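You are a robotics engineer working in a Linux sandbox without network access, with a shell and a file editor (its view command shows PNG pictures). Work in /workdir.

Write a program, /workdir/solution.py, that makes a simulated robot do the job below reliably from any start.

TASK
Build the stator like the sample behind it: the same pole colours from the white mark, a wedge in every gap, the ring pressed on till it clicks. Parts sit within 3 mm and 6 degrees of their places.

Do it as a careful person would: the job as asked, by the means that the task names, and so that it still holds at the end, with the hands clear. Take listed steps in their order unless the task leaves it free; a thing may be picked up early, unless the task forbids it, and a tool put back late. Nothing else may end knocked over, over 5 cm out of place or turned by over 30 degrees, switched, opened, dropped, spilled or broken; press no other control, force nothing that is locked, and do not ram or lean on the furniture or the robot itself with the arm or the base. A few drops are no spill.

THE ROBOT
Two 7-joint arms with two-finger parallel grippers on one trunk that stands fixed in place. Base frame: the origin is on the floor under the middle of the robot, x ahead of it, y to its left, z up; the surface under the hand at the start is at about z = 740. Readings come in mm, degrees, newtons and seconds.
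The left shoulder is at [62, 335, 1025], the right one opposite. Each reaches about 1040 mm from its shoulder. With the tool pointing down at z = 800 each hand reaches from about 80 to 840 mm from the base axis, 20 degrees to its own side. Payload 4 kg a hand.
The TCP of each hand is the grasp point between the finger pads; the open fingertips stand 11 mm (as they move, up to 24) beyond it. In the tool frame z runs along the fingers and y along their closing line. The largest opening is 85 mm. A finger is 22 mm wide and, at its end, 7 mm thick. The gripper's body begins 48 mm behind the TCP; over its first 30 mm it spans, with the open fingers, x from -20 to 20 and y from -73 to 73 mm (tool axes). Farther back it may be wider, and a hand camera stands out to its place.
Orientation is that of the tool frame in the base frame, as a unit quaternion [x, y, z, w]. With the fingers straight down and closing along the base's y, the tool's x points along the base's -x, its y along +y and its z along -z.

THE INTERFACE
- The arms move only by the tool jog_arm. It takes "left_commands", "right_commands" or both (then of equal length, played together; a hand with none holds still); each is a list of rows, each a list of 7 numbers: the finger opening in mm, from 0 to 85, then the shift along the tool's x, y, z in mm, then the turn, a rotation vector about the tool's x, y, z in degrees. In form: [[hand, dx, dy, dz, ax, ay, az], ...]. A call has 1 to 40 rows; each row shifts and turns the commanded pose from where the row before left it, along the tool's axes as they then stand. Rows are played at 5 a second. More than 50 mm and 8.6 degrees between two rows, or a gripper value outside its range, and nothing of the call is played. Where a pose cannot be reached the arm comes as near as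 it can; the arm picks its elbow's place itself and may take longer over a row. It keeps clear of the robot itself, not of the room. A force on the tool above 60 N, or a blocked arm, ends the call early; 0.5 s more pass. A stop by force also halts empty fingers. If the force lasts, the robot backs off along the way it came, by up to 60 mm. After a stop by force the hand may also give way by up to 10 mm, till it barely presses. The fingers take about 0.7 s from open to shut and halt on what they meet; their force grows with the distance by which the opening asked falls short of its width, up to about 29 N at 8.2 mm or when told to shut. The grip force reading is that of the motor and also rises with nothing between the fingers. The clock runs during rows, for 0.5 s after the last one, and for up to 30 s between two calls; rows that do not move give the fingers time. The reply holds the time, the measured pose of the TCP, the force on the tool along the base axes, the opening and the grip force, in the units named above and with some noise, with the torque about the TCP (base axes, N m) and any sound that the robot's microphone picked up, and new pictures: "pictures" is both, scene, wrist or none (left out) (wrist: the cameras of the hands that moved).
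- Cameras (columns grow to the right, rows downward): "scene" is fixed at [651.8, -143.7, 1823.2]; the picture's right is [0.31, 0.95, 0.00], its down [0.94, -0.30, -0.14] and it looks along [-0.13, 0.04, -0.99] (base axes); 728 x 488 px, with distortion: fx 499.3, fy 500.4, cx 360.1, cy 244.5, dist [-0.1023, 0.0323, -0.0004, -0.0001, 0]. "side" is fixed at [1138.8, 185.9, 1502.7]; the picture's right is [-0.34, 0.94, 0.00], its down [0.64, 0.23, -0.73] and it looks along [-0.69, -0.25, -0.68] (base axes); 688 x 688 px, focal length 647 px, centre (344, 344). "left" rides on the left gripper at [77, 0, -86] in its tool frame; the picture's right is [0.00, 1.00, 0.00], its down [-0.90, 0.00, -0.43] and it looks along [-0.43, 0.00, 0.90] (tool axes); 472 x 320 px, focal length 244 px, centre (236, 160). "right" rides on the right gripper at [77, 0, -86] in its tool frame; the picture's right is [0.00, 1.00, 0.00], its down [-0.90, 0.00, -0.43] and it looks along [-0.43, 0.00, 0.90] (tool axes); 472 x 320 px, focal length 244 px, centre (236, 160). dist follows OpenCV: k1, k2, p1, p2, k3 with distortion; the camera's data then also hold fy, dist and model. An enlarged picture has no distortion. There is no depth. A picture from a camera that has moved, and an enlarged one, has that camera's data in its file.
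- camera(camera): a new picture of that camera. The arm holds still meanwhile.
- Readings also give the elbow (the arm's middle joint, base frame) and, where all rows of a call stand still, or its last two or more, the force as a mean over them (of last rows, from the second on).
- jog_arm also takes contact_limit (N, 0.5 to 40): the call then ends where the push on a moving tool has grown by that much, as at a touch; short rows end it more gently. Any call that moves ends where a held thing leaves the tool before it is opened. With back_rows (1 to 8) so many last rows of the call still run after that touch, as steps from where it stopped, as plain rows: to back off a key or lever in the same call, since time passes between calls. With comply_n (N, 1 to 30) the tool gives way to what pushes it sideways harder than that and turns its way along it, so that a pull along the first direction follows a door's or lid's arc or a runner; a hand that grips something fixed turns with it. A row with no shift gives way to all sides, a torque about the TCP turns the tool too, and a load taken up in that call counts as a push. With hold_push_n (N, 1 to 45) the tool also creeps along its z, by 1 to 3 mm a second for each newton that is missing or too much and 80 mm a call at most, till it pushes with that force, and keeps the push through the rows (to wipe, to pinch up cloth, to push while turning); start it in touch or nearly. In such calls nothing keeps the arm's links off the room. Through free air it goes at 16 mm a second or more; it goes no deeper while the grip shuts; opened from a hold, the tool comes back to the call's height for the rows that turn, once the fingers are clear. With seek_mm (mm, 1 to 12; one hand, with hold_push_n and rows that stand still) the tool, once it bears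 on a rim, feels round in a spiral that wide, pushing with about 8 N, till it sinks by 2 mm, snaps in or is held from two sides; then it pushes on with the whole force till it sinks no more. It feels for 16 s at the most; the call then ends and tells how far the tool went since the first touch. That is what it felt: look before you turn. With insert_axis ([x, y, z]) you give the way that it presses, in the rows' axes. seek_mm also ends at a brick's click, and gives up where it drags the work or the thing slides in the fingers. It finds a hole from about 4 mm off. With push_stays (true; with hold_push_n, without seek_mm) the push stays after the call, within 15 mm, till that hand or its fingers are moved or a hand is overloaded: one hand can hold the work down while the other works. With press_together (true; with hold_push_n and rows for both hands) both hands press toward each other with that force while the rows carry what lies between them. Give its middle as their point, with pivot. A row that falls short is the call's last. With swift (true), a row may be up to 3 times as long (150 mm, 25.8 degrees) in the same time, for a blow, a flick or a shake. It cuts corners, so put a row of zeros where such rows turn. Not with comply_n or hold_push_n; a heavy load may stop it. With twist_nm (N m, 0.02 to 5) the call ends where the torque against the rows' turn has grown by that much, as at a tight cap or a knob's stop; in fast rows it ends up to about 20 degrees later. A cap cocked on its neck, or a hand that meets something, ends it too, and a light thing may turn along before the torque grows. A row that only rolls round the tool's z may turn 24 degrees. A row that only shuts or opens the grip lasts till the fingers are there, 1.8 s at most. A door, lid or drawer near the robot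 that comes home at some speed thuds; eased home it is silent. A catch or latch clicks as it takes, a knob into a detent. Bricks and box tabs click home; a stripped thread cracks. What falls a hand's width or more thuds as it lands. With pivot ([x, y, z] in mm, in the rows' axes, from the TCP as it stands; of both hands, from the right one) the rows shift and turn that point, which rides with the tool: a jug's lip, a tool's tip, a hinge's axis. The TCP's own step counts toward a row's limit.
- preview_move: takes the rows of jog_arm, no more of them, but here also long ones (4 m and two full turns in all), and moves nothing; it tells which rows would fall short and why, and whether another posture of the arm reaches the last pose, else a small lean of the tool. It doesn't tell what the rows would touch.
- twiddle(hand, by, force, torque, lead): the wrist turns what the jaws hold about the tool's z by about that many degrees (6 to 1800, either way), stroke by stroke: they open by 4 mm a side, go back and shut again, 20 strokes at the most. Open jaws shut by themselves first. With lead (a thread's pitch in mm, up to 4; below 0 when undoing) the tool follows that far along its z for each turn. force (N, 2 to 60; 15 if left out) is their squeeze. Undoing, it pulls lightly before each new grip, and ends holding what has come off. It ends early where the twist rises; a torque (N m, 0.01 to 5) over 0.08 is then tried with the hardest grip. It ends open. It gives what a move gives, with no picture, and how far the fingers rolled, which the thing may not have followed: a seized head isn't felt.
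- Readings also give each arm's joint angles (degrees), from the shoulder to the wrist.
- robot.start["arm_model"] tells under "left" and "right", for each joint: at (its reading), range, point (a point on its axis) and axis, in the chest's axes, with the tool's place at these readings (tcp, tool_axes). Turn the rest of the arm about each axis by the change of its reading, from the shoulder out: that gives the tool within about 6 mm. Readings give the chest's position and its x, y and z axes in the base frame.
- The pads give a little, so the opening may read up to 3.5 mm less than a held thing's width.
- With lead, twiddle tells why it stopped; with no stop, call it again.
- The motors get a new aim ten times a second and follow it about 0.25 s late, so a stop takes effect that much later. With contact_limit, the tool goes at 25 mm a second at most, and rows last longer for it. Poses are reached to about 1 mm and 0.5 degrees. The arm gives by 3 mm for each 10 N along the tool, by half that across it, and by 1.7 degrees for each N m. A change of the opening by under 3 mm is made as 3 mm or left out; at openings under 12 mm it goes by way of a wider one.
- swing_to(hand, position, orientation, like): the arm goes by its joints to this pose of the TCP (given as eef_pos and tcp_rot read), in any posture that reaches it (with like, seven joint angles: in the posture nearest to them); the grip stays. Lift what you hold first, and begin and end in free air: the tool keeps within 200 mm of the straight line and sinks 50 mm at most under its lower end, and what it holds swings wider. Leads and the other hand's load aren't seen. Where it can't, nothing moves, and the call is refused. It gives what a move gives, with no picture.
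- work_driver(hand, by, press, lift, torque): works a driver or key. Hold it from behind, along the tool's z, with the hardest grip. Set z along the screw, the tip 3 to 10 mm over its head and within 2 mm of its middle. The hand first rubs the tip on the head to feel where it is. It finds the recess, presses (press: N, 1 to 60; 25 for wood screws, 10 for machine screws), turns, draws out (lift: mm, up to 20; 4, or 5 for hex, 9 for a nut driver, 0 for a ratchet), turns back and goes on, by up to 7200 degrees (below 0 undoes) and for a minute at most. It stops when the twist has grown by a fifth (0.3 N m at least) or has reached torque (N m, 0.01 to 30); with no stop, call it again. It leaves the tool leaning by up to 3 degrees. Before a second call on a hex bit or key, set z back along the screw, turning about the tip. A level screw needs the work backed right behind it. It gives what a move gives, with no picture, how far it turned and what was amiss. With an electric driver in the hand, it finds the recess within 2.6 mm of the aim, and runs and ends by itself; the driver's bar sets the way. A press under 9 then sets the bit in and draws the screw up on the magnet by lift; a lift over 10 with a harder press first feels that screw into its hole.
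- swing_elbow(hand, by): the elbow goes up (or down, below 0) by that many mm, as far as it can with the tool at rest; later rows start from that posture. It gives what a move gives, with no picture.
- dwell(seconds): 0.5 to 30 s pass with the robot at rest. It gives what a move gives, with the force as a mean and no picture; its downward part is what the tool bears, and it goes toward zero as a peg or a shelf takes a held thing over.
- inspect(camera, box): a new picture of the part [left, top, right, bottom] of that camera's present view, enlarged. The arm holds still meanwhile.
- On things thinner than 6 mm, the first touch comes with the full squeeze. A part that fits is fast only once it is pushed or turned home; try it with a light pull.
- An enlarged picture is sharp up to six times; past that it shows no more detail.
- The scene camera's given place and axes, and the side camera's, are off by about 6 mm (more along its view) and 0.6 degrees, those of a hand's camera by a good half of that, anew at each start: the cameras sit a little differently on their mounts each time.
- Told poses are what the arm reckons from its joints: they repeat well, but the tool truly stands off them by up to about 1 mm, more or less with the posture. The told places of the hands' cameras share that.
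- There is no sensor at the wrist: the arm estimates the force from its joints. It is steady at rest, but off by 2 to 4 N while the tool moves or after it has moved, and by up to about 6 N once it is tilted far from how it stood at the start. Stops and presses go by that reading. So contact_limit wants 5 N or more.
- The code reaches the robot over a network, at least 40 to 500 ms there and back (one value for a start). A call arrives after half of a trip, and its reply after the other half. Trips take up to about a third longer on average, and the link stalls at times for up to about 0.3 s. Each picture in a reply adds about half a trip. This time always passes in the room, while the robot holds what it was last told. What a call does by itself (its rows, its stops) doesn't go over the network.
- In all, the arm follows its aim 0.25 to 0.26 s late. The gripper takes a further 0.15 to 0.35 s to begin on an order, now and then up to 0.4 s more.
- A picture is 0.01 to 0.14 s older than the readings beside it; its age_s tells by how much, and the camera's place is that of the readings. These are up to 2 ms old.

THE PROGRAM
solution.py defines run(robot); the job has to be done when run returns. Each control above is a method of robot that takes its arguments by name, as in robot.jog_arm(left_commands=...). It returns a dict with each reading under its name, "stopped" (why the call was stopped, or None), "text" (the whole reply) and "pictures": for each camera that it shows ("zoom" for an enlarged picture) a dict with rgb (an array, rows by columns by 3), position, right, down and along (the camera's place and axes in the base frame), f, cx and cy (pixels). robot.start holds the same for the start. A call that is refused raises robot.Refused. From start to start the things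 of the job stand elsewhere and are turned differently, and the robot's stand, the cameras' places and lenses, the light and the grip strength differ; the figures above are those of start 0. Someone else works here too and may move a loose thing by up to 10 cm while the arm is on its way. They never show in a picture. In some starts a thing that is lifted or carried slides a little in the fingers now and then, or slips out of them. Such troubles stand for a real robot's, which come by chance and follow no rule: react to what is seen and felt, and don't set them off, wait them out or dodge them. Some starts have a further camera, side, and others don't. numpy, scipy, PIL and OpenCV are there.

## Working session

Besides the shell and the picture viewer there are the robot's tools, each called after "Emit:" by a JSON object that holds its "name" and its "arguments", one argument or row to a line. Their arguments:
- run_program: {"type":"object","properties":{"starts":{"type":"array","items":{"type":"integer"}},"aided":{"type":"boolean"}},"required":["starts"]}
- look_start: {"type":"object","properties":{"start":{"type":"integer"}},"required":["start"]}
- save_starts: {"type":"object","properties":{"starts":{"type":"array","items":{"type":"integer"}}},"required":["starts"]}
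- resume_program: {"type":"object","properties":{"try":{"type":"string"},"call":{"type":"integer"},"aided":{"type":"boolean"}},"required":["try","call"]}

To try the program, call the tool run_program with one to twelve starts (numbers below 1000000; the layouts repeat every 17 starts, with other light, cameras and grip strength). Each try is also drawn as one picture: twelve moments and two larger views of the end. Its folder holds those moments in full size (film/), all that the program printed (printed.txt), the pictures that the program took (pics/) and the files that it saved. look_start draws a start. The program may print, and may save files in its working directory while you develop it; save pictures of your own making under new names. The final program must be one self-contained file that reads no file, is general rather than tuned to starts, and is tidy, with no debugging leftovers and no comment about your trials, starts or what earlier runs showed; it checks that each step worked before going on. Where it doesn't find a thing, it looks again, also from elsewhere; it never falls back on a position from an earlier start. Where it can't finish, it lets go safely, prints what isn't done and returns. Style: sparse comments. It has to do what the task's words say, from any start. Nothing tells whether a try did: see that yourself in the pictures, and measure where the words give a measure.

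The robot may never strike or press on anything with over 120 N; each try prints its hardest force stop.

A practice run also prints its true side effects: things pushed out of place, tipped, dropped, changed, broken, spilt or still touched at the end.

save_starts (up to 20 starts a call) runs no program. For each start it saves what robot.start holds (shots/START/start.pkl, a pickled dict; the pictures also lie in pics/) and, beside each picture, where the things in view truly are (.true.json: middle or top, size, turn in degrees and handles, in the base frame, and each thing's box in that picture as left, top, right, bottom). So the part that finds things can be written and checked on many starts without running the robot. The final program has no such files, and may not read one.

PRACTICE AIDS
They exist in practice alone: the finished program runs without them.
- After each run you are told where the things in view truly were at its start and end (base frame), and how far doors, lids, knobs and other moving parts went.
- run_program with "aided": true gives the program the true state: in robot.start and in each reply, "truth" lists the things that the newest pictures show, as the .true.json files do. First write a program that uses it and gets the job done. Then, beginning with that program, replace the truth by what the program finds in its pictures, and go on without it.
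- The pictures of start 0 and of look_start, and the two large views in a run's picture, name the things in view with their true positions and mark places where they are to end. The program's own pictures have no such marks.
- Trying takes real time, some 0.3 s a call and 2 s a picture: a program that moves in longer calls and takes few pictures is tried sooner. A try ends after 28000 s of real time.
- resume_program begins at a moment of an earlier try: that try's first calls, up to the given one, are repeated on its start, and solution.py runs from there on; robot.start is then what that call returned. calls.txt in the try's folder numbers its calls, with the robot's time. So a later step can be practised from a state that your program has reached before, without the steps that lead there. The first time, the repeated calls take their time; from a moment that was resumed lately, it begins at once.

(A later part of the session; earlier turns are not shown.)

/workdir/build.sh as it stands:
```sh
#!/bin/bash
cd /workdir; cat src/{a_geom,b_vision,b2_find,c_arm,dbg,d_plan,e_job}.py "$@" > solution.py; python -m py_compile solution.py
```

```bash
cd /workdir && ./build.sh && for s in 51 58 61 64; do echo "=== $s"; grep -n -E "DROP|TROUBLE|  seated|^[a-z]+ to |stop " runs/025_start$s/log.txt | cut -c1-210 | tail -n 42; done | head -c 28000
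```

```text
=== 51
475:  seated [-0.04, -0.04, -0.13, 0.09, -0.14, 0.06] 0.84 1 ERR [-46.9, 80.1, -0.4] -120 tilt 0 []
479:TROUBLE no wedge is to be seen at 555, -169 [(85.0, []), (85.0, [])]
482:wedge to -150 by right from [ 440. -368.] t 1087.2
499:  seated [-0.05, -0.06, 0.58, 0.13, -0.08, 0.1] 0.99 1 ERR [0.4, -0.1, 0.5] -1 tilt 0 []
501:wedge to -90 by left from [423.  64.] t 1103.1
512:DROP wedge [428.  20. 864.] []
513:TROUBLE xxx D [(48.4, []), (33.5, [])]
516:wedge to -90 by left from [ 555. -170.] t 1187.8
517:  seated [0.04, 0.02, 0.25, -0.06, 0.04, 0.09] 0.85 1 ERR [-46.7, 27.1, 0.0] 59 tilt 0 []
519:  seated [-0.07, 0.07, 3.16, -0.17, -0.08, 0.02] 0.82 2 ERR [-47.0, 79.9, 2.9] -120 tilt 0 []
523:TROUBLE no wedge is to be seen at 555, -169 [(85.0, []), (33.5, [])]
526:wedge to -90 by right from [423.  46.] t 1148.3
543:wedge to -90 by left from [400. -60.] t 1206.2
564:wedge to -90 by left from [475.  75.] t 1318.4
584:wedge to -90 by left from [400. -60.] t 1376.2
601:wedge to -90 by left from [400. -60.] t 1417.0
618:wedge to -90 by left from [400. -60.] t 1458.7
635:wedge to -90 by left from [400. -60.] t 1498.0
652:wedge to -90 by left from [400. -60.] t 1539.1
669:wedge to -90 by left from [400. -60.] t 1579.3
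686:wedge to -90 by left from [400. -60.] t 1619.0
703:wedge to -90 by left from [400. -60.] t 1657.7
718:wedge to -90 by left from [400. -60.] t 1703.7
732:  seated [-0.07, -0.16, 0.61, 0.31, -0.1, 0.14] 0.93 1 ERR [-0.4, 0.9, 0.4] -1 tilt 0 []
734:wedge to -30 by left from [ 390. -321.] t 1736.4
746:DROP wedge [ 403. -317.  862.] []
747:TROUBLE xxx D [(85.0, []), (50.7, [])]
750:wedge to -30 by left from [ 555. -170.] t 1759.9
751:  seated [-0.11, 0.0, 3.31, -0.02, -0.13, 0.02] 0.79 12 ERR [-46.9, -26.0, 3.1] 59 tilt 0 []
755:TROUBLE no wedge is to be seen at 555, -169 [(85.0, []), (50.7, [])]
758:wedge to -30 by right from [ 423. -356.] t 1775.9
775:wedge to -30 by left from [400. -60.] t 1793.7
791:wedge to -30 by left from [475.  15.] t 1895.1
805:  seated [0.06, 0.01, 0.68, -0.13, -0.02, 0.1] 0.99 1 ERR [-0.1, 1.0, 0.4] 0 tilt 180 []
807:ring to 90 by right from [ 696. -386.] t 1846.8
814:DROP ring [ 661. -445.  876.] []
815:TROUBLE xxx D [(33.5, []), (47.2, [])]
818:ring to 90 by right from [ 555. -170.] t 1955.0
819:  seated [0.06, 0.0, 0.64, 0.02, 0.09, 0.25] 0.39 12 ERR [-128.9, 214.9, 61.2] 22 tilt 0 []
823:TROUBLE no ring is to be seen at 555, -169 [(33.5, []), (85.0, [])]
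826:ring to 90 by right from [ 688. -381.] t 1972.1
839:  seated [0.01, -0.12, 0.8, -0.15, -0.29, 0.01] 0.84 1 ERR [0.0, 0.1, -0.6] -180 tilt 0 []
=== 58
309:  seated [-0.16, 0.22, 0.46, -0.4, -0.05, -0.06] 0.99 1 ERR [1.4, 0.5, 0.0] 0 tilt 0 []
311:wedge to 30 by right from [ 486. -184.] t 770.6
325:  seated [-0.05, -0.1, 0.15, 0.3, -0.07, -0.11] 1.0 1 ERR [0.1, 0.0, -1.0] 0 tilt 0 []
327:wedge to 90 by right from [ 532. -342.] t 843.0
335:DROP wedge [ 540. -318.  894.] ['heard: thud']
336:TROUBLE xxx D [(34.7, []), (48.4, ['heard: thud'])]
339:wedge to 90 by right from [655. -20.] t 869.5
340:  seated [0.01, -0.03, -0.07, 0.09, 0.04, -0.05] 0.94 1 ERR [46.7, -26.8, -1.2] 60 tilt 0 []
342:  seated [0.01, -0.06, 0.26, 0.09, 0.06, 0.03] 0.96 1 ERR [93.0, 0.2, -0.8] 120 tilt 0 []
344:  seated [-0.01, 0.0, 0.56, -0.0, -0.03, 0.04] 0.94 1 ERR [92.7, 53.9, -0.5] -180 tilt 0 []
346:  seated [-0.0, -0.03, 0.19, 0.05, 0.0, -0.02] 0.9 1 ERR [46.2, 80.4, -0.9] -120 tilt 0 []
348:  seated [-0.11, -0.03, -0.24, 0.07, -0.21, -0.0] 0.94 1 ERR [0.1, 53.3, -1.4] -60 tilt 0 []
352:TROUBLE no wedge is to be seen at 655, -20 [(34.7, []), (85.2, [])]
355:wedge to 90 by right from [ 519. -292.] t 891.4
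369:TROUBLE the grip on the wedge is not right [(34.7, []), (40.3, [])]
372:wedge to 90 by right from [ 544. -224.] t 950.1
386:  seated [0.03, 0.04, -0.13, -0.07, 0.07, 0.07] 0.99 1 ERR [-0.2, 0.2, -1.2] 0 tilt 0 []
388:wedge to 150 by right from [ 606. -264.] t 985.1
402:  seated [-0.03, 0.05, 0.7, -0.09, -0.01, 0.02] 0.97 1 ERR [1.0, -0.6, -0.4] 0 tilt 0 []
404:wedge to -150 by right from [ 614. -406.] t 1021.5
418:  seated [0.07, -0.02, 0.15, 0.04, 0.17, 0.03] 1.0 1 ERR [-0.1, -0.0, -0.9] -1 tilt 0 []
420:wedge to -90 by right from [ 584. -134.] t 1056.3
434:  seated [-0.01, -0.18, 0.36, 0.36, 0.01, 0.06] 0.98 1 ERR [-0.5, -0.6, -0.8] 0 tilt 0 []
436:wedge to -30 by left from [374.  48.] t 811.8
439:TROUBLE no wedge is to be seen at 374, 48 [(84.9, []), (33.5, [])]
442:wedge to -30 by right from [364.  -2.] t 1097.7
445:TROUBLE no wedge is to be seen at 364, -1 [(84.9, []), (85.2, [])]
448:wedge to -30 by right from [ 516. -289.] t 1123.9
465:DROP wedge [ 529. -300.  864.] ['heard: thud']
466:TROUBLE xxx D [(84.9, []), (49.9, ['heard: thud'])]
469:wedge to -30 by right from [655. -20.] t 1191.9
470:  seated [-0.07, -0.06, -0.29, 0.09, -0.11, 0.08] 0.94 1 ERR [1.0, 53.4, -1.5] -61 tilt 0 []
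474:TROUBLE no wedge is to be seen at 655, -20 [(84.9, []), (85.2, [])]
477:wedge to -30 by right from [ 516. -264.] t 1253.7
492:wedge to -30 by right from [ 485. -195.] t 1303.1
506:  seated [0.04, -0.08, 0.53, 0.04, -0.05, 0.14] 0.96 1 ERR [-0.1, -0.5, -0.6] 0 tilt 180 []
508:ring to 90 by right from [ 752. -244.] t 1339.5
515:DROP ring [ 721. -291.  872.] []
516:TROUBLE xxx D [(84.9, []), (47.1, [])]
519:ring to 90 by right from [655. -20.] t 1369.6
520:  seated [0.32, 0.04, 0.16, -0.16, -0.02, 0.19] 0.51 12 ERR [-82.5, 207.5, 59.7] 16 tilt 0 []
522:  seated [0.29, 0.06, -0.12, -0.29, -0.07, 0.13] 0.5 12 ERR [-82.4, 207.6, 59.5] 15 tilt 0 []
=== 61
665:wedge to -30 by left from [655. -20.] t 1733.9
666:  seated [-0.04, 0.0, -0.4, 0.01, -0.07, -0.01] 0.69 12 ERR [-45.0, -27.1, -0.9] 60 tilt 180 []
670:TROUBLE no wedge is to be seen at 655, -19 [(85.2, []), (36.0, [])]
673:wedge to -30 by right from [ 460. -174.] t 1703.8
688:wedge to -30 by left from [515. 165.] t 1752.7
703:  seated [0.14, -0.01, 1.26, -0.02, 0.22, 0.06] 0.92 1 ERR [1.7, 0.1, 0.7] 0 tilt 0 []
705:ring to 90 by right from [ 754. -206.] t 1804.2
712:DROP ring [ 698. -109.  874.] []
713:TROUBLE xxx D [(33.5, []), (47.2, [])]
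716:ring to 90 by right from [655. -20.] t 1874.3
717:  seated [-0.13, -0.3, 3.11, -0.15, -0.09, -0.04] 0.42 12 ERR [-76.9, 149.4, 56.1] -30 tilt 6 []
721:TROUBLE no ring is to be seen at 655, -19 [(33.5, []), (85.2, [])]
724:ring to 90 by right from [ 732. -166.] t 1893.0
739:TROUBLE no ring is to be seen at 732, -166 [(33.5, []), (85.2, [])]
742:ring to 90 by right from [ 734. -169.] t 1964.0
748:TROUBLE the ring is no longer where it was seen [(33.5, []), (36.4, [])]
752:ring to 90 by left from [370. 200.] t 2023.8
757:TROUBLE no ring is to be seen at 370, 200 [(85.2, []), (84.8, [])]
760:ring to 90 by right from [ 732. -166.] t 2034.3
775:TROUBLE no ring is to be seen at 732, -166 [(85.2, []), (84.8, [])]
778:ring to 90 by right from [655. -20.] t 2120.3
779:  seated [0.06, 0.1, 0.09, 0.11, -0.13, 0.28] 0.41 12 ERR [-76.6, 149.3, 53.1] -30 tilt 6 []
783:TROUBLE no ring is to be seen at 655, -19 [(85.2, []), (84.8, [])]
786:ring to 90 by right from [ 732. -166.] t 2139.0
801:TROUBLE no ring is to be seen at 732, -166 [(85.2, []), (84.8, [])]
805:ring to 90 by left from [370. 200.] t 2249.5
810:TROUBLE no ring is to be seen at 370, 200 [(85.2, []), (84.8, [])]
813:ring to 90 by right from [655. -20.] t 2260.3
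814:  seated [-0.28, -0.14, 0.13, -0.13, 0.02, -0.18] 0.38 12 ERR [-76.8, 149.6, 53.2] -30 tilt 6 []
818:TROUBLE no ring is to be seen at 655, -19 [(85.2, []), (84.8, [])]
821:ring to 90 by right from [ 732. -169.] t 2292.2
832:TROUBLE no ring is to be seen at 732, -169 [(85.2, []), (84.8, [])]
835:ring to 90 by right from [655. -20.] t 2333.5
837:  seated [-0.01, -0.12, 0.27, -0.09, -0.04, 0.21] 0.34 12 ERR [-76.8, 149.3, 53.3] -30 tilt 6 []
841:TROUBLE no ring is to be seen at 655, -19 [(85.2, []), (84.8, [])]
844:ring to 90 by left from [370. 198.] t 2389.5
849:TROUBLE no ring is to be seen at 370, 197 [(85.2, []), (84.8, [])]
852:ring to 90 by right from [ 732. -166.] t 2400.0
863:TROUBLE no ring is to be seen at 732, -166 [(85.2, []), (84.8, [])]
866:ring to 90 by right from [655. -20.] t 2451.8
867:  seated [-0.06, -0.19, 0.94, -0.06, -0.1, 0.03] 0.38 12 ERR [-76.8, 149.4, 54.0] -30 tilt 6 []
871:TROUBLE no ring is to be seen at 655, -19 [(85.2, []), (84.8, [])]
=== 64
419:  seated [-0.11, 0.19, 0.41, -0.34, -0.18, -0.09] 0.98 1 ERR [-0.6, 0.4, 0.1] 2 tilt 180 []
421:wedge to -150 by left from [548. 128.] t 802.5
430:DROP wedge [556. 108. 897.] ['heard: thud']
431:TROUBLE xxx D [(49.0, ['heard: thud']), (33.5, [])]
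434:wedge to -150 by left from [655. -20.] t 902.4
435:  seated [0.03, -0.12, 0.28, 0.22, 0.04, 0.04] 0.83 1 ERR [-0.7, 53.2, 0.5] 62 tilt 180 []
437:  seated [0.2, -0.03, 1.4, 0.04, 0.3, 0.11] 0.88 1 ERR [-47.0, 80.8, 1.6] 122 tilt 180 []
439:  seated [-0.12, -0.06, 7.12, 0.1, -0.19, 0.02] 0.74 12 ERR [-46.4, 79.9, 7.2] -120 tilt 0 []
443:TROUBLE no wedge is to be seen at 655, -20 [(85.3, []), (33.5, [])]
446:wedge to -150 by left from [636. 118.] t 919.0
462:wedge to -150 by right from [ 591. -214.] t 964.1
479:wedge to -150 by right from [ 515. -150.] t 1002.2
496:wedge to -150 by right from [ 515. -150.] t 1046.7
513:wedge to -150 by right from [ 515. -150.] t 1091.6
530:wedge to -150 by right from [ 515. -150.] t 1137.3
547:wedge to -150 by right from [ 515. -150.] t 1182.5
558:   stop ["stopped in row 6 (left hand): the force on the tool changed by as much as was asked; the commanded pose now lies on the row's line, as far along as the tool got"]
559:TROUBLE the left arm stopped on its way [(40.0, []), (85.3, [])]
562:wedge to -150 by right from [ 664. -314.] t 1205.5
576:  seated [-0.03, 0.14, 0.81, -0.27, -0.02, -0.06] 0.97 1 ERR [0.4, -0.1, 0.6] 1 tilt 0 []
578:wedge to -90 by left from [ 521. -150.] t 1220.1
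588:   stop ["stopped in row 6 (left hand): the force on the tool changed by as much as was asked; the commanded pose now lies on the row's line, as far along as the tool got"]
589:TROUBLE the left arm stopped on its way [(39.2, []), (33.5, [])]
592:wedge to -90 by right from [ 641. -214.] t 1255.5
601:DROP wedge [ 640. -199.  897.] []
602:TROUBLE xxx D [(39.2, []), (48.2, [])]
605:wedge to -90 by left from [655. -20.] t 1285.1
607:  seated [0.21, 0.03, 1.44, -0.06, 0.35, 0.03] 0.89 1 ERR [-46.1, 26.8, 1.6] 61 tilt 0 []
609:  seated [-0.04, -0.01, -0.35, -0.05, -0.06, 0.08] 0.77 12 ERR [-46.6, 79.8, -0.2] -120 tilt 0 []
613:TROUBLE no wedge is to be seen at 655, -20 [(85.3, []), (48.2, [])]
616:wedge to -90 by right from [ 624. -162.] t 1312.0
633:wedge to -90 by right from [ 560. -225.] t 1373.4
650:wedge to -90 by right from [ 560. -225.] t 1410.6
667:wedge to -90 by right from [ 560. -225.] t 1449.4
684:wedge to -90 by right from [ 560. -225.] t 1485.7
701:wedge to -90 by right from [ 560. -225.] t 1520.7
718:wedge to -90 by right from [ 560. -225.] t 1557.8
735:wedge to -90 by right from [ 560. -225.] t 1591.7
752:wedge to -90 by right from [ 560. -225.] t 1626.1
769:wedge to -90 by right from [ 560. -225.] t 1659.0
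786:wedge to -90 by right from [ 560. -225.] t 1695.2
803:wedge to -90 by right from [ 560. -225.] t 1731.8
```

```bash
cd /workdir && sed -n 524,640p runs/025_start51/log.txt | cut -c1-230
```

```text
Trying again: no wedge is to be seen at 555, -169
survey [-12.  14.] [783. -87.] [('w', 423, 46), ('w', 390, -321), ('w', 430, 444), ('r', 696, -386)]
wedge to -90 by right from [423.  46.] t 1148.3
    found [(0.91, 90), (0.79, 90), (0.69, 90), (0.57, 0), (0.54, 0), (0.54, 0), (0.75, 90)]
  locate wedge [441.32, 60.17, 748.1, 47.72, -80.19, -45.88] 0.91 0.12 ERR [0.3, 0.2, 3.7] 0 tilt 90
      -> 124 find
    found [(0.91, 90), (0.8, 88), (0.73, 89), (0.52, 13), (0.49, 17), (0.39, 15), (0.47, 14)]
  locate wedge [440.98, 59.88, 747.37, 48.57, -79.45, -47.24] 0.91 0.11 ERR [-0.0, -0.0, 3.0] 0 tilt 90
      -> 125 find
  no plan right 57 0 0
  no plan left 57 0 0
  plan right 1.0 w 52.0 tilt 0 1 twist 29 63 goal [422. -45. 748.] 90
  hover [440.92, 60.02, 747.72, 48.47, -79.53, -47.36] 0.88 0.95 ERR [-0.1, 0.2, 3.3] 0 tilt 90
      -> 126 hover
  grip True 51.9 [ 0.2  0.6 -0.2] [1.0, 0.17, -0.69, 0.11, 0.0, 0.38] 1239.1
    held [(0.97, 0.6, 0.3)]
  in hand [0.04, 0.51, -0.21, -0.12, -0.3, 0.09] 0.97 51.9 ERR [-0.4, -0.2, 4.3] -0 tilt 90
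      -> 127 inhand
  set down [-0.46, 0.71, -0.39, -0.44, 0.02, -0.04] [ 0.3 -0.8 -0.2] 0.97
wedge to -90 by left from [400. -60.] t 1206.2
   off [-0.99, 2.47, -2.64, -0.27, 0.13, -0.18]
    found [(0.86, 90), (0.84, 90), (0.77, 90), (0.73, 90), (0.72, 90), (0.75, 90), (0.7, 90)]
  locate wedge [421.41, -44.38, 747.97, 64.64, -63.8, -23.24] 0.86 0.02 ERR [0.3, 0.0, 3.6] 1 tilt 90
      -> 128 find
    found [(0.89, 90), (0.88, 90), (0.76, 89), (0.74, 89), (0.41, 76), (0.41, 77), (0.62, 84)]
  locate wedge [421.36, -44.64, 747.31, 65.69, -62.74, -25.13] 0.89 0.01 ERR [0.2, -0.1, 2.7] 0 tilt 90
      -> 129 find
    found [(0.9, 90), (0.74, 90), (0.61, 90), (0.82, 90), (0.85, 90), (0.61, 88), (0.66, 90)]
  locate wedge [376.46, -70.69, 747.02, -93.73, 26.88, -67.5] 0.9 0.05 ERR [0.2, 0.1, 2.4] 0 tilt 90
      -> 130 find
  no plan left 40 0 0
  no plan right 40 0 0
  plan left 1.0 w 52.0 tilt 0 2 twist 5 81 goal [486.  52. 748.] 90
  hover [376.36, -71.11, 747.27, -93.71, 27.21, -67.79] 0.77 0.92 ERR [0.2, -0.5, 2.7] -0 tilt 90
      -> 131 hover
  grip True 51.9 [ 0.5 -0.3  2.5] [-0.81, -0.54, -0.62, -0.18, -0.05, 0.08] 1304.6
    held [(0.77, 0.3, 1.6), (0.79, 1.1, 3.2), (0.79, 3.8, 5.5), (0.7, 6.9, 7.7), (0.78, 2.7, 1.3), (0.79, 2.1, 1.2), (0.79, 0.8, 1.2), (0.71, 4.2, 27.5), (0.65, 10.1, 13.5)]
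  in hand [-1.93, 0.76, -0.1, 0.47, 0.69, 0.85] 0.79 51.9 ERR [-0.3, -0.7, 0.7] -0 tilt 90
      -> 132 inhand
  set down [0.83, 1.79, -0.23, -0.1, 0.39, 0.19] [ 1.  -1.1  0.2] 0.79
wedge to -90 by left from [475.  75.] t 1318.4
    found [(0.86, 90), (0.76, 90), (0.73, 90), (0.56, 0), (0.54, 0), (0.52, 0), (0.54, 0)]
  locate wedge [489.11, 53.36, 748.11, -77.92, -45.02, 0.35] 0.86 0.1 ERR [0.4, 0.1, 3.7] 0 tilt 90
      -> 133 find
    found [(0.88, 89), (0.84, 90), (0.73, 84), (0.86, 89), (0.47, 15), (0.53, 73), (0.49, 14)]
  locate wedge [488.83, 53.59, 747.45, -78.3, -43.05, 1.77] 0.88 0.03 ERR [0.2, 0.4, 3.1] -0 tilt 90
      -> 134 find
    found [(0.91, 90), (0.81, 89), (0.7, 90), (0.81, 90), (0.77, 89), (0.72, 90), (0.57, 89)]
  locate wedge [488.7, 53.68, 747.35, -78.75, -43.43, 1.84] 0.91 0.1 ERR [0.0, 0.4, 2.8] 0 tilt 90
      -> 135 find
  no plan left 50 0 0
  no plan right 50 0 0
  plan left 1.0 w 52.0 tilt 0 2 twist -103 5 goal [424. -49. 748.] 90
  hover [488.35, 53.46, 747.69, -78.7, -43.53, 1.94] 0.98 0.96 ERR [-0.4, 0.2, 3.1] 0 tilt 90
      -> 136 hover
  grip True 51.9 [0.  0.  0.3] [-0.62, 0.02, -0.5, 0.04, 0.11, 0.16] 1363.4
    held [(0.98, 0.2, 1.1)]
  in hand [0.08, -0.21, 0.03, -0.07, 0.0, -1.14] 0.98 51.9 ERR [-0.7, -0.3, 3.8] -0 tilt 90
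      -> 137 inhand
  set down [-0.34, -0.61, -0.22, -0.17, 0.23, 0.18] [ 1.2 -0.8  0.8] 0.98
wedge to -90 by left from [400. -60.] t 1376.2
    found [(0.96, 90), (0.86, 90), (0.87, 90), (0.77, 90), (0.85, 90), (0.87, 90), (0.73, 90)]
  locate wedge [424.28, -48.62, 748.14, -25.68, -94.56, 69.3] 0.96 0.09 ERR [-0.5, 0.8, 3.7] -0 tilt 90
      -> 138 find
    found [(0.94, 90), (0.79, 90), (0.82, 89), (0.8, 89), (0.58, 87), (0.65, 89), (0.81, 89)]
  locate wedge [423.66, -48.12, 746.65, -26.58, -94.08, 70.31] 0.94 0.12 ERR [-1.2, 1.3, 2.3] -0 tilt 90
      -> 139 find
  no plan left 46 0 0
  no plan right 46 0 0
  plan left 1.0 w 52.0 tilt 0 1 twist 3 5 goal [424. -49. 748.] 90
  hover [424.01, -48.18, 747.36, -26.43, -94.17, 70.47] 0.97 0.94 ERR [-0.8, 1.2, 3.0] -0 tilt 90
      -> 140 hover
  grip True 51.9 [ 0.4 -0.3  0.2] [0.14, 0.26, -0.1, -0.0, -0.03, -0.1] 1406.9
    held [(0.97, 0.7, 0.7)]
  in hand [-0.1, -0.67, 0.3, 0.16, -0.17, -0.61] 0.97 51.9 ERR [-0.2, 0.2, 3.0] 0 tilt 90
      -> 141 inhand
  set down [0.33, -0.43, 0.04, 0.11, -0.2, -0.26] [-1.1  1.4  0.6] 0.97
wedge to -90 by left from [400. -60.] t 1417.0
    found [(0.96, 90), (0.86, 90), (0.87, 90), (0.72, 90), (0.81, 90), (0.81, 90), (0.75, 90)]
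  locate wedge [378.37, -74.61, 748.19, 80.63, 80.89, 110.27] 0.96 0.09 ERR [-0.4, 0.7, 3.8] -0 tilt 90
      -> 142 find
    found [(0.93, 90), (0.8, 90), (0.82, 90), (0.78, 90), (0.58, 89), (0.69, 88), (0.81, 90)]
  locate wedge [422.96, -48.27, 747.08, -26.55, -94.24, 70.51] 0.93 0.12 ERR [-0.8, 1.1, 2.7] -0 tilt 90
      -> 143 find
  no plan left 51 0 0
  no plan right 51 0 0
  plan left 1.0 w 52.0 tilt 0 1 twist 4 5 goal [424. -49. 748.] 90
  hover [423.31, -48.7, 747.65, -26.42, -94.31, 70.63] 0.98 0.96 ERR [-0.4, 0.6, 3.3] -0 tilt 90
      -> 144 hover
  grip True 51.9 [ 1.5  0.  -0.7] [-0.15, -0.02, -0.3, -0.18, 0.03, -0.1] 1448.5
    held [(0.97, 0.5, 0.6)]
  in hand [0.06, -0.47, 0.07, 0.05, -0.26, -0.57] 0.97 51.9 ERR [-0.1, 0.4, 3.7] 0 tilt 90
      -> 145 inhand
  set down [0.71, 0.1, 0.34, -0.01, 0.29, -0.03] [1.7 0.5 1.1] 0.97
wedge to -90 by left from [400. -60.] t 1458.7
    found [(0.96, 90), (0.87, 90), (0.88, 90), (0.74, 90), (0.86, 90), (0.87, 90), (0.72, 90)]
  locate wedge [377.85, -73.85, 748.32, 80.73, 80.68, 110.13] 0.96 0.08 ERR [-0.8, 0.4, 3.9] -0 tilt 90
      -> 146 find
    found [(0.94, 90), (0.79, 90), (0.84, 90), (0.82, 90), (0.63, 88), (0.65, 88), (0.81, 90)]
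  locate wedge [422.49, -47.62, 747.1, -26.71, -94.19, 70.32] 0.94 0.1 ERR [-1.3, 0.8, 2.7] -0 tilt 90
      -> 147 find
  no plan left 50 0 0
  no plan right 50 0 0
  plan left 1.0 w 52.0 tilt 0 1 twist 4 5 goal [424. -49. 748.] 90
  hover [422.91, -47.97, 747.55, -26.62, -94.24, 70.41] 0.98 0.96 ERR [-0.9, 0.4, 3.1] -0 tilt 90
      -> 148 hover
  grip True 51.9 [0.6 0.3 1.6] [-0.41, -0.34, -1.24, -0.1, 0.23, 0.16] 1487.9
    held [(0.98, 0.4, 0.4)]
  in hand [-0.06, -0.36, -0.25, 0.06, -0.06, -0.35] 0.98 51.9 ERR [-0.1, 0.4, 3.2] -0 tilt 90
      -> 149 inhand
  set down [0.73, -0.21, -0.28, -0.19, 0.21, 0.41] [1.4 0.1 0.2] 0.98
wedge to -90 by left from [400. -60.] t 1498.0
    found [(0.96, 90), (0.86, 90), (0.87, 90), (0.76, 90), (0.87, 90), (0.87, 90), (0.74, 90)]
  locate wedge [423.64, -47.95, 748.25, -25.89, -94.45, 69.1] 0.96 0.09 ERR [-0.2, 0.6, 3.9] 1 tilt 90
      -> 150 find
    found [(0.94, 90), (0.8, 90), (0.83, 89), (0.66, 83), (0.6, 89), (0.64, 89), (0.08, 11)]
  locate wedge [423.13, -47.6, 747.15, -26.85, -94.17, 70.14] 0.94 0.11 ERR [-0.7, 0.9, 2.7] 0 tilt 90
```

```bash
cd /workdir && sed -n 446,592p runs/025_start64/log.txt | cut -c1-200 | grep -v -e "      ->" -e "    found" -e "    held"
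```

```text
wedge to -150 by left from [636. 118.] t 919.0
  locate wedge [654.43, 109.71, 752.86, -106.07, 67.16, 125.51] 0.91 0.17 ERR [-2.0, -3.6, -0.6] -0 tilt 90
  locate wedge [654.23, 109.71, 752.56, -105.61, 65.18, 125.5] 0.9 0.11 ERR [-2.2, -3.6, -0.5] -1 tilt 90
  no plan left 116 0 0
  plan right 10.2 w 23.2 tilt 44 45 twist 56 103 goal [547. 134. 740.] 0
  hover [654.84, 110.81, 752.08, -106.3, 64.71, 125.86] 0.91 0.93 ERR [-1.7, -2.8, -1.0] -1 tilt 90
  grip True 22.7 [ 1.3 -0.2  1.6] [-0.31, -0.2, -0.27, -0.24, -0.04, -0.12] 952.4
  in hand [-0.1, 0.45, -0.25, 0.35, 0.19, 0.33] 0.92 22.7 ERR [0.0, 0.2, 0.3] 0 tilt 179
  set down [-0.53, -0.7, 1.32, 0.07, 0.19, 0.03] [-2.2  0.1  0.5] 0.92
wedge to -150 by right from [ 591. -214.] t 964.1
  locate wedge [611.74, -236.91, 747.85, 17.02, -98.69, -77.19] 0.88 0.12 ERR [-0.3, -0.3, 3.5] 0 tilt 90
  locate wedge [611.42, -237.01, 747.16, 18.64, -98.78, -78.47] 0.9 0.12 ERR [-0.6, -0.4, 2.6] 0 tilt 90
  no plan right 50 0 0
  no plan left 50 0 0
  plan right 1.0 w 52.0 tilt 0 2 twist 22 80 goal [ 537. -135.  748.] 90
  hover [611.63, -236.93, 747.71, 18.58, -98.81, -78.52] 0.96 0.94 ERR [-0.4, -0.3, 3.1] 0 tilt 90
  grip True 51.8 [ 0.7 -1.2  6.4] [0.92, 0.83, -0.26, -0.06, 0.1, -0.13] 991.2
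  in hand [-0.28, 0.25, -1.1, -0.14, -0.07, 0.57] 0.97 51.8 ERR [0.2, -0.2, 3.6] -0 tilt 90
  set down [-0.22, 0.5, 0.35, -0.09, 0.23, -0.29] [-0.9 -0.5  2.4] 0.97
wedge to -150 by right from [ 515. -150.] t 1002.2
  locate wedge [491.13, -161.59, 748.07, -94.57, 25.24, -68.89] 0.95 0.15 ERR [-0.2, 0.2, 3.7] 0 tilt 90
  locate wedge [491.41, -161.75, 747.3, -93.68, 26.55, -67.86] 0.92 0.1 ERR [0.1, -0.0, 2.8] 0 tilt 90
  no plan right 56 0 0
  no plan left 56 0 0
  plan right 1.0 w 52.0 tilt 0 2 twist 83 110 goal [ 500. -172.  748.] 90
  hover [491.45, -161.31, 747.71, -93.7, 26.33, -67.67] 0.96 0.95 ERR [0.1, 0.5, 3.2] 0 tilt 90
  grip True 51.8 [-0.3  0.2  5. ] [0.18, 0.14, -0.57, 0.06, -0.04, -0.2] 1036.9
  in hand [0.34, -0.41, 0.36, 0.01, -0.16, -0.64] 0.95 51.8 ERR [0.3, -0.3, 3.5] 0 tilt 90
  set down [0.24, -0.75, 0.76, 0.15, -0.24, 0.11] [ 0.1 -0.9  2.1] 0.95
wedge to -150 by right from [ 515. -150.] t 1046.7
  locate wedge [500.71, -170.92, 748.09, -93.42, 0.16, -46.56] 0.93 0.07 ERR [0.1, 0.3, 3.7] 0 tilt 90
  locate wedge [501.09, -171.14, 747.2, -92.81, 1.48, -45.32] 0.92 0.09 ERR [0.4, 0.2, 2.8] -0 tilt 90
  no plan right 53 0 0
  no plan left 53 13 0
  plan right 1.0 w 52.0 tilt 0 2 twist 114 110 goal [ 500. -172.  748.] 90
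  hover [500.88, -171.12, 747.54, -92.8, 1.34, -45.19] 0.97 0.96 ERR [0.1, 0.2, 3.1] 0 tilt 90
  grip True 51.8 [-0.5 -0.2  4. ] [0.43, 0.5, -0.32, 0.14, -0.05, 0.04] 1082.8
  in hand [-0.12, -0.38, 0.73, 0.08, -0.05, -0.54] 0.94 51.8 ERR [-0.1, -0.2, 3.5] -0 tilt 90
  set down [0.46, -0.83, 0.52, -0.01, 0.16, -0.12] [-0.2 -0.6  3.1] 0.94
wedge to -150 by right from [ 515. -150.] t 1091.6
  locate wedge [500.86, -171.24, 748.04, -93.45, 0.41, -46.79] 0.92 0.08 ERR [0.3, -0.0, 3.6] -0 tilt 90
  locate wedge [501.24, -171.45, 747.13, -92.96, 1.85, -45.46] 0.92 0.1 ERR [0.7, -0.2, 2.6] -0 tilt 90
  no plan right 50 0 0
  no plan left 50 0 0
  plan right 1.0 w 52.0 tilt 0 2 twist 113 110 goal [ 500. -172.  748.] 90
  hover [500.94, -171.23, 747.52, -92.95, 1.74, -45.37] 0.97 0.95 ERR [0.3, 0.0, 3.0] -0 tilt 90
  grip True 51.8 [-0.3  0.3  3.5] [-0.83, 0.06, -0.47, -0.33, 0.04, 0.13] 1128.3
  in hand [0.07, -0.34, 0.37, 0.28, 0.16, -0.58] 0.95 51.8 ERR [0.3, -0.2, 3.9] -1 tilt 90
  set down [0.54, -0.42, 0.4, 0.31, -0.07, -0.17] [-0.7  0.4  1.7] 0.95
wedge to -150 by right from [ 515. -150.] t 1137.3
  locate wedge [501.1, -171.75, 748.08, -93.43, 0.21, -46.61] 0.93 0.06 ERR [0.5, -0.5, 3.7] -0 tilt 90
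  locate wedge [501.43, -171.99, 747.23, -92.88, 1.65, -45.26] 0.91 0.09 ERR [0.8, -0.7, 2.8] -0 tilt 90
  no plan right 51 0 0
  no plan left 51 0 0
  plan right 1.0 w 52.0 tilt 0 2 twist 113 110 goal [ 500. -172.  748.] 90
  hover [501.59, -171.87, 747.8, -92.86, 1.51, -45.12] 0.98 0.96 ERR [0.9, -0.5, 3.3] 0 tilt 90
  grip True 51.8 [-0.6 -0.1  3.5] [-0.62, 0.58, -0.24, 0.07, -0.05, -0.17] 1173.5
  in hand [-0.44, -0.33, 0.8, 0.01, -0.1, -0.54] 0.94 51.8 ERR [0.1, 0.2, 3.0] -1 tilt 90
  set down [0.9, -0.11, 0.29, 0.18, -0.34, 0.16] [-0.1 -0.4  4. ] 0.94
wedge to -150 by right from [ 515. -150.] t 1182.5
  locate wedge [501.2, -171.77, 748.09, -93.39, -0.03, -46.38] 0.93 0.07 ERR [0.5, 0.6, 3.7] 0 tilt 90
  locate wedge [501.45, -171.92, 747.45, -92.85, 1.3, -45.1] 0.92 0.09 ERR [0.7, 0.4, 3.0] 0 tilt 90
  no plan right 59 0 0
  plan left 12.8 w 25.2 tilt 44 46 twist -102 -45 goal [ 515. -148.  740.] 0
  hover [500.12, -172.24, 747.88, -92.89, 1.61, -45.39] 0.88 0.95 ERR [-0.5, 0.0, 3.4] -0 tilt 90
   stop ["stopped in row 6 (left hand): the force on the tool changed by as much as was asked; the commanded pose now lies on the row's line, as far along as the tool got"]
TROUBLE the left arm stopped on its way [(40.0, []), (85.3, [])]
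Trying again: the left arm stopped on its way
survey [-4. -2.] [906.  60.] [('w', 521, -150), ('w', 664, -314), ('w', 551, 133), ('w', 641, -212), ('r', 798, -237)]
wedge to -150 by right from [ 664. -314.] t 1205.5
  locate wedge [668.6, -314.13, 739.86, -0.01, -0.01, 119.14] 0.95 0.15 ERR [-0.4, -0.1, -0.1] -1 tilt 0
  plan right 1.0 w 23.2 tilt 8 8 twist 81 -46 goal [702.   7. 754.] 0
  hover [668.95, -313.8, 739.76, -0.0, -0.01, 120.19] 0.77 0.93 ERR [-0.0, 0.2, -0.2] 0 tilt 0
  grip True 22.7 [-0.1  0.1  2.2] [-0.6, 0.82, 0.43, -0.03, 0.26, 0.27] 1237.3
  predicted ERR [0.2, 0.3, -0.0] 1 tilt 2 1242.2
  measure [0.46, 0.14, 0.16, 0.92, -1.27, 0.51] 0.82 H [0.22, -0.06, 0.04, -0.01, 0.0, 0.0] 0.9 22.7 [ 0.2 -0.8  0.9] ERR [0.3, 0.0, 0.1] 1 tilt 2
  entry [1.45, -1.44, 71.51, 0.28, -0.3, -0.23]
  down True 32.5 [0.12, -0.36, 31.82, 0.01, 0.13, -0.27] [0.1 1.2 1.4] 22.7
  seated [-0.03, 0.14, 0.81, -0.27, -0.02, -0.06] 0.97 1 ERR [0.4, -0.1, 0.6] 1 tilt 0 []
wedge to -90 by left from [ 521. -150.] t 1220.1
  locate wedge [501.25, -173.04, 748.11, -93.43, 0.23, -46.62] 0.92 0.07 ERR [0.6, -0.8, 3.7] -0 tilt 90
  locate wedge [500.83, -172.82, 748.56, -92.88, 1.66, -45.22] 0.92 0.09 ERR [0.2, -0.5, 4.1] -0 tilt 90
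  plan left 12.3 w 25.2 tilt 44 46 twist -101 -45 goal [ 515. -148.  740.] 0
  hover [500.31, -172.4, 748.72, -92.91, 1.86, -45.41] 0.88 0.94 ERR [-0.3, -0.2, 4.3] -0 tilt 90
   stop ["stopped in row 6 (left hand): the force on the tool changed by as much as was asked; the commanded pose now lies on the row's line, as far along as the tool got"]
TROUBLE the left arm stopped on its way [(39.2, []), (33.5, [])]
Trying again: the left arm stopped on its way
survey [-4. -2.] [906.  60.] [('w', 521, -150), ('w', 641, -214), ('w', 548, 133), ('r', 798, -237)]
wedge to -90 by right from [ 641. -214.] t 1255.5
```

```bash
cd /workdir && for f in runs/02[1-5]*/log.txt; do grep -H -A7 "w 25.2" $f | grep -E "plan|grip|stop|in hand|set down|lost" | cut -c6-190; done | sed 's/log.txt//' | head -90
```

```text
024_start37/:  plan right 16.2 w 25.2 tilt 44 46 twist -158 -75 goal [513. 160. 740.] 0
024_start37/-  grip True 23.5 [ 0.   0.3 -0.3] [0.12, -0.01, -0.87, 0.05, -0.0, -0.16] 544.9
024_start37/-  in hand [-0.39, -0.91, -0.36, -0.44, 0.39, 0.42] 0.83 23.5 ERR [1.8, -2.0, 1.4] 4 tilt 1
024_start37/-  set down [0.59, 1.32, 1.5, 0.33, 0.26, 0.09] [ 0.  -1.3  8.1] 0.83
024_start46/:  plan right 12.1 w 25.2 tilt 44 46 twist 23 113 goal [459. 148. 740.] 0
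024_start46/-  grip True 25.2 [-1.7 -2.1  0.7] [-0.58, -0.72, -0.66, -0.13, 0.13, 0.25] 612.4
024_start46/-  in hand [-1.14, 0.09, 5.39, 2.3, -1.61, -1.0] 0.76 25.2 ERR [0.6, -3.2, 5.3] 123 tilt 180
024_start46/-  set down [0.73, 0.25, 6.21, 0.49, -0.56, -0.14] [-3.2  0.2  6.2] 0.76
025_start51/:  plan right 2.2 w 25.2 tilt 3 1 twist 92 -25 goal [424. -49. 748.] 90
025_start51/-  grip True 25.0 [ 1.2 -0.4  2.1] [0.6, -0.13, 0.25, 0.18, -0.21, -0.1] 777.1
025_start51/-  in hand [0.21, -0.35, 0.34, 0.26, -0.23, 0.23] 0.92 25.0 ERR [0.2, 0.3, 3.3] -0 tilt 90
025_start51/-  set down [0.77, 0.11, 0.63, 0.07, -0.11, 0.0] [ 0.8 -0.7  1.2] 0.92
025_start51/:  plan left 17.6 w 25.2 tilt 55 35 twist -131 -13 goal [402. -59. 792.] 0
025_start51/-  grip True 24.2 [ 1.8 -0.1  0.8] [0.88, 0.25, -0.42, 0.05, 0.21, -0.14] 856.2
025_start51/:  plan left 12.4 w 25.2 tilt 44 46 twist -129 51 goal [398. -60. 740.] 0
025_start51/-  grip True 25.0 [2.3 0.3 0.6] [-0.57, 0.15, -0.21, -0.1, -0.1, 0.17] 1686.3
025_start51/-  in hand [0.55, 1.14, -0.19, -0.21, 0.31, -0.35] 0.91 25.0 ERR [0.7, 1.2, 0.3] -2 tilt 1
025_start51/-  set down [0.93, 0.19, 0.2, -0.09, 0.17, -0.01] [1.7 0.2 2.9] 0.91
025_start51/:  plan right 13.0 w 25.2 tilt 33 57 twist -17 125 goal [473.  75. 740.] 0
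025_start51/-  grip True 24.2 [ 1.7 -0.8 -0.5] [-1.08, -0.44, -0.51, 0.06, 0.09, 0.0] 1769.1
025_start55/:  plan right 14.0 w 25.2 tilt 44 46 twist 144 -77 goal [528. 155. 792.] 0
025_start55/-  grip True 25.2 [ 0.1  1.4 -2.8] [-1.43, -0.54, 0.0, 0.2, 0.04, -0.35] 863.4
025_start55/-  in hand [0.38, -0.61, 0.17, 0.3, -0.82, -0.43] 0.89 25.2 ERR [0.1, 0.6, 0.2] 2 tilt 179
025_start55/-  set down [-0.75, 0.99, -0.43, -0.07, -0.21, -0.34] [ 1.3  0.2 -2.1] 0.89
025_start55/:  plan left 12.4 w 25.2 tilt 44 46 twist -126 -21 goal [517.  81. 792.] 0
025_start55/-  grip True 24.4 [-2.2  2.   1.6] [1.07, 0.11, 1.28, -0.24, 0.24, -0.24] 1208.0
025_start55/-  in hand [-0.31, -0.37, 0.01, -0.36, -0.17, -1.08] 0.88 24.4 ERR [0.8, 0.2, -0.1] -2 tilt 1
025_start55/-  set down [1.0, -0.28, -0.01, -0.07, 0.26, -0.21] [1.3 1.3 0.8] 0.88
025_start58/:  plan right 12.2 w 25.2 tilt 44 46 twist -31 111 goal [514. 103. 739.] 0
025_start58/-  grip True 25.1 [-1.7 -0.2  2.4] [-0.33, -0.28, -0.89, -0.17, -0.21, -0.28] 1182.9
025_start58/:  plan right 13.7 w 25.2 tilt 44 46 twist 141 -41 goal [ 487. -194.  739.] 0
025_start58/-  grip True 23.9 [-0.8  1.6  3.3] [0.64, 0.21, -1.44, -0.03, -0.01, -0.16] 1282.8
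025_start58/-  in hand [-0.7, 0.58, -0.02, 0.35, 0.63, 1.09] 0.89 23.9 ERR [0.3, 0.8, -0.6] -3 tilt 180
025_start58/-  set down [-0.82, -0.32, 0.6, -0.39, 0.31, 0.03] [-1.  -2.   1.8] 0.89
025_start59/:  plan left 12.9 w 25.2 tilt 44 46 twist 137 -11 goal [403.  40. 741.] 0
025_start59/-  grip True 24.1 [-1.5 -3.   2.5] [0.02, 0.24, -0.65, -0.18, 0.26, -0.07] 958.1
025_start59/-  in hand [-0.69, 0.56, -0.23, -0.01, 0.4, 0.75] 0.83 23.4 ERR [0.6, -0.7, 0.8] -2 tilt 1
025_start59/-  set down [0.66, 0.19, -0.36, 0.05, -0.14, 0.16] [-0.8 -1.6 -0.2] 0.83
025_start61/:  plan right 15.4 w 25.2 tilt 34 56 twist -86 135 goal [ 503. -180.  739.] 0
025_start61/-  grip True 25.2 [ 0.5 -0.4  1. ] [0.33, 0.31, 0.29, -0.45, 0.21, 0.05] 1635.5
025_start61/-  in hand [-0.42, 3.08, 0.37, 3.8, 0.84, 1.72] 0.64 25.2 ERR [1.7, -1.3, -0.1] -129 tilt 179
025_start61/-  set down [0.95, -1.2, 0.48, 0.17, -0.03, -0.07] [-2.7  1.   4.2] 0.64
025_start61/:  plan right 24.4 w 25.2 tilt 33 52 twist -17 109 goal [513. 165. 739.] 0
025_start61/-  grip True 24.8 [-0.6 -2.5  3.5] [-0.24, 0.16, -0.11, -0.33, -0.26, -0.01] 1783.2
025_start61/-  in hand [0.75, -2.16, -0.9, -4.18, -1.51, -0.54] 0.83 24.8 ERR [0.0, 0.9, 0.2] 1 tilt 5
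025_start61/-  set down [-1.04, 0.33, 1.06, 0.11, 0.2, 0.18] [-3.2  0.6  2.9] 0.83
025_start63/:  plan left 19.2 w 25.2 tilt 55 35 twist 150 33 goal [399. 103. 740.] 0
025_start63/-  grip True 23.5 [0.4 1.  2.5] [2.13, 0.08, -1.62, 0.04, -0.26, -0.28] 1161.7
025_start63/-  in hand [0.21, -1.19, 0.31, 0.51, -0.8, -1.58] 0.91 23.2 ERR [0.0, 0.3, 0.2] 3 tilt 179
025_start63/-  set down [-0.28, -0.22, 0.32, 0.1, 0.12, 0.03] [ 2.6 -1.6 -0.4] 0.91
025_start63/:  plan left 14.2 w 25.2 tilt 44 46 twist 147 40 goal [400. 102. 740.] 0
025_start63/-  grip True 25.2 [-1.2  2.1  3. ] [-0.87, -0.43, -0.38, 0.21, 0.24, 0.25] 1298.5
025_start63/-  in hand [0.86, -1.07, -0.37, -0.18, 0.29, 0.03] 0.89 25.2 ERR [0.4, 1.4, -0.6] 2 tilt 1
025_start63/-  set down [-0.34, 0.25, 0.21, -0.25, 0.04, -0.16] [ 1.1 -0.9  1.4] 0.89
025_start64/:  plan right 19.3 w 25.2 tilt 51 46 twist 32 104 goal [544. 133. 740.] 0
025_start64/-  grip True 25.2 [ 1.3 -1.4  2.3] [-0.5, -0.37, -1.37, -0.01, -0.33, -0.14] 712.0
025_start64/-  in hand [-0.19, -0.0, 0.1, -0.12, -0.14, -0.26] 0.92 25.2 ERR [-0.1, -0.0, 0.0] -0 tilt 0
025_start64/-  set down [1.0, 2.45, 6.55, -0.57, -0.14, 0.21] [-1.1  1.7  2.6] 0.92
025_start64/:  plan right 13.6 w 25.2 tilt 44 46 twist 133 20 goal [ 517. -151.  740.] 0
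025_start64/-  grip True 24.1 [-1.2 -0.3  2.6] [1.91, -0.81, -1.28, 0.03, 0.03, -0.15] 830.3
025_start64/-  in hand [-0.47, -0.14, -0.37, -0.02, 0.22, -0.71] 0.85 23.8 ERR [0.1, -0.0, 0.1] 2 tilt 179
025_start64/-  set down [0.39, 0.22, 0.02, 0.23, -0.07, -0.19] [ 1.3 -0.8  2.5] 0.85
025_start64/:  plan left 12.8 w 25.2 tilt 44 46 twist -102 -45 goal [ 515. -148.  740.] 0
025_start64/-   stop ["stopped in row 6 (left hand): the force on the tool changed by as much as was asked; the commanded pose now lies on the row's line, as far along as the too
025_start64/-TROUBLE the left arm stopped on its way [(40.0, []), (85.3, [])]
025_start64/-Trying again: the left arm stopped on its way
025_start64/:  plan left 12.3 w 25.2 tilt 44 46 twist -101 -45 goal [ 515. -148.  740.] 0
025_start64/-   stop ["stopped in row 6 (left hand): the force on the tool changed by as much as was asked; the commanded pose now lies on the row's line, as far along as the too
025_start64/-TROUBLE the left arm stopped on its way [(39.2, []), (33.5, [])]
025_start64/-Trying again: the left arm stopped on its way
025_start67/:  plan left 19.2 w 25.2 tilt 55 35 twist 150 72 goal [ 430. -163.  739.] 0
025_start67/-  grip True 25.3 [ 1.3 -2.   0.9] [-1.39, -0.65, -0.43, 0.16, -0.05, 0.5] 1086.8
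025_start67/-  in hand [0.1, -0.94, -0.32, -0.66, 0.81, -0.02] 0.88 25.3 ERR [-0.0, 0.1, -0.9] 1 tilt 1
025_start67/-  set down [0.93, 0.62, 0.23, 0.04, -0.1, -0.02] [0.9 0.  0.1] 0.88
025_start67/:  plan right 15.7 w 25.2 tilt 44 46 twist -158 -41 goal [ 428. -160.  791.] 0
025_start67/-  grip True 24.4 [-0.6 -2.2  4. ] [0.05, 0.88, -1.47, -0.21, 0.23, 0.17] 1162.0
025_start67/:  plan left 19.7 w 25.2 tilt 51 46 twist -74 -110 goal [ 489. -143.  791.] 0
025_start67/-  grip True 25.3 [ 1.9 -0.5 -0.8] [0.69, -0.07, 0.29, 0.08, 0.09, -0.17] 1231.0
025_start67/-  in hand [-0.27, 0.06, 0.01, -0.04, 0.35, 0.22] 0.94 25.3 ERR [-0.1, -0.5, -0.5] -0 tilt 179
025_start67/-  set down [0.6, 2.07, -12.1, 0.31, -0.45, -0.35] [ 0.1 -0.7  1.9] 0.94
```

```bash
cd /workdir && cat my/lib.py my/ed.py my/mont.py my/t17.py; ls runs/025_start64 | grep -v -E "^d[0-9]" ; ls runs/025_start64/film | head -20; cat my/t13.py
```

```text
import sys, json, pickle, time, glob, os
sys.path.insert(0,'/workdir')
import solution
from solution import *
solution.print=print=out
def load(f):
    d=json.load(open(f+'.json')); d['rgb']=cv2.imread(f+'.png')[:,:,::-1].copy(); return d
def loadpk(f,width=None):
    rgb,ff,c,told,T,scr,items,*tr=pickle.load(open(f,"rb"))
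    v=View(dict(rgb=rgb,f=ff,cx=c[0],cy=c[1],position=told[:3,3],right=told[:3,0],down=told[:3,1],along=told[:3,2]))
    v.T=T; v.hand=scr[0]; v.truth=tr[0] if tr else None
    if width is not None: v.screens=[(hand_shape(width),scr[0])]
    return v,items
os.chdir('/workdir/my')
def sub(path, old, new, n=1):
    path='/workdir/src/'+path
    s=open(path).read(); assert s.count(old)==n, (path, old, s.count(old)); open(path,'w').write(s.replace(old,new))
import sys, cv2, numpy as np
out=sys.argv[1]; cols=int(sys.argv[2]); sc=float(sys.argv[3]); fs=sys.argv[4:]
ims=[cv2.imread(f) for f in fs]
ims=[cv2.resize(i,None,fx=sc,fy=sc,interpolation=cv2.INTER_CUBIC if sc>1 else cv2.INTER_AREA) for i in ims]
H=max(i.shape[0] for i in ims); W=max(i.shape[1] for i in ims)
rows=(len(ims)+cols-1)//cols
m=np.zeros((rows*H,cols*W,3),np.uint8)
for k,(i,f) in enumerate(zip(ims,fs)):
    cv2.putText(i,f.split('/')[-1][:-4],(4,16),0,0.5,(0,255,255),1)
    m[k//cols*H:k//cols*H+i.shape[0],k%cols*W:k%cols*W+i.shape[1]]=i
cv2.imwrite(out,m)
from lib import *
import solution
solution.print=lambda *a:None
import re
n=0
for f in sorted(glob.glob('../runs/0[12][81]_*/d*_seated.pkl')):
    v,items=loadpk(f,35)
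    if not v.truth: continue
    P=items[0]; H=items[1]
    tr=[t for t in v.truth['truth'] if apart(t['centre'],P[:2,3])<5 and t['centre'][2]<800 and ('pole' in t['name'] or 'wedge' in t['name'])]
    if not tr: continue
    kind=tr[0]['name'].replace('coil ','').replace(' pole','')
    screens=[(HOUSING,H)]+[(WEDGE if apart(T[:2,3],H[:2,3])>50 else POLE,T) for T in items[2:]]
    points = shape_of(kind).points
    points = carry(P, points[points[:, 2] > height_of(kind) - 1] * (0.6, 0.6, 1))
    n0=len(points); points = points[v.shows(points, screens)]
    m=sample(colour_mask(v, kind, float(v.scale(P[:3, 3]))), v.project(points)).mean() if len(points) else -1
    n+=1
    if m<0.8 or len(points)<15: print(f[8:],kind,n0,len(points),round(m,2))
print(n)
calls.txt
film
film.png
log.txt
pics
printed.txt
solution.py
state0.pkl
state1.pkl
state10.pkl
state2.pkl
state3.pkl
state4.pkl
state5.pkl
state6.pkl
state7.pkl
state8.pkl
state9.pkl
00_0s.png
01_68s.png
02_117s.png
03_239s.png
04_439s.png
05_641s.png
06_764s.png
07_919s.png
08_1220s.png
09_1402s.png
10_1555s.png
11_1770s.png
from lib import *
import solution
class R:
    class Refused(Exception): pass
    start=pickle.load(open('../shots/6/start.pkl','rb'))
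def job_at(folder,n):
    st=pickle.load(open(f'../runs/{folder}/state{n}.pkl','rb'))
    job=Job(R); mount,housing=st.pop('mount'),st.pop('housing')
    for a in job.arms: a.mount=mount[a.side]; job.housing[a]=housing[a.side]; a.can=lambda *t:True
    job.__dict__.update(st); job.busy=[]
    job.pick=lambda *a:(_ for _ in ()).throw(StopIteration)
    return job
if __name__=='__main__':
    job=job_at('018_start6',3)
    print(job.centre[:3,3].round(), [(k,p.round()) for k,p in job.loose])
    rng=np.random.default_rng(0)
    for kind,place in (('red',(560,260)),('wedge',(560,-330))):
        for roll in rests(kind):
            for yaw in (10,70,130):
                P=shape_of(kind).placed(lying(roll,yaw),place,job.floor)
                keep=job.loose; job.loose=[(k,p) for k,p in keep if apart(p,place)>(130 if k=='ring' else 60)]
                t=time.time(); print(kind,roll,yaw,end=' ')
                try: job.rearrange(job.arms[kind=='wedge'],kind,P)
                except StopIteration: pass
                except Trouble as e: print(e)
                job.loose=keep; print('      %.1fs'%(time.time()-t)) if time.time()-t>2 else 0
    pass
```

```bash
cd /workdir && sed -n 547,592p runs/025_start64/log.txt | grep -e "->" ; grep -n -E " 12(0|1|2|3|4|5)[0-9]\.[0-9]| 11(8|9)[0-9]\.[0-9]" runs/025_start64/calls.txt | head -5; tail -3 runs/025_start64/calls.txt; ls runs/025_start64/pics | head -5; cat runs/025_start64/printed.txt | cut -c1-300
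```

```text
      -> 130 find
      -> 131 find
      -> 132 hover
      -> 133 find
      -> 134 hover
      -> 135 held
      -> 136 seated
      -> 137 find
      -> 138 find
      -> 139 hover
560:560 1181.1 s jog_arm
561:561 1182.5 s jog_arm
562:562 1183.2 s preview_move
563:563 1184.1 s jog_arm
564:564 1186.3 s jog_arm
845 1764.9 s jog_arm
846 1766.3 s jog_arm
847 1770.0 s jog_arm
000_left.json
000_left.png
000_right.json
000_right.png
000_scene.json
STOPPED the wedge could not be fitted
Not done: fitting a wedge, fitting a wedge, fitting a ring, locking the ring. ['1214 left arm stopped on its ', '1280 left arm stopped on its '] 17
```

```bash
cd /workdir && sed -n 562,590p runs/025_start64/calls.txt | tr '\n' ';'; cd my && python mont.py m1.jpg 2 0.75 ../runs/025_start64/d131_find.jpg ../runs/025_start64/d132_hover.jpg ../runs/025_start64/d138_find.jpg ../runs/025_start64/d139_hover.jpg
```

```text
562 1183.2 s preview_move;563 1184.1 s jog_arm;564 1186.3 s jog_arm;565 1186.3 s inspect;566 1188.7 s preview_move;567 1195.9 s jog_arm;568 1196.0 s inspect;569 1205.5 s jog_arm;570 1205.6 s preview_move;571 1211.7 s jog_arm;572 1211.8 s inspect;573 1214.2 s jog_arm;574 1220.1 s jog_arm;575 1220.2 s camera;576 1222.4 s preview_move;577 1226.2 s jog_arm;578 1226.3 s inspect;579 1227.5 s preview_move;580 1228.3 s jog_arm;581 1232.6 s jog_arm;582 1232.7 s inspect;583 1235.3 s jog_arm;584 1237.3 s jog_arm;585 1242.2 s jog_arm;586 1242.2 s inspect;587 1244.3 s jog_arm;588 1247.4 s jog_arm;589 1248.8 s jog_arm;590 1250.1 s jog_arm;
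```

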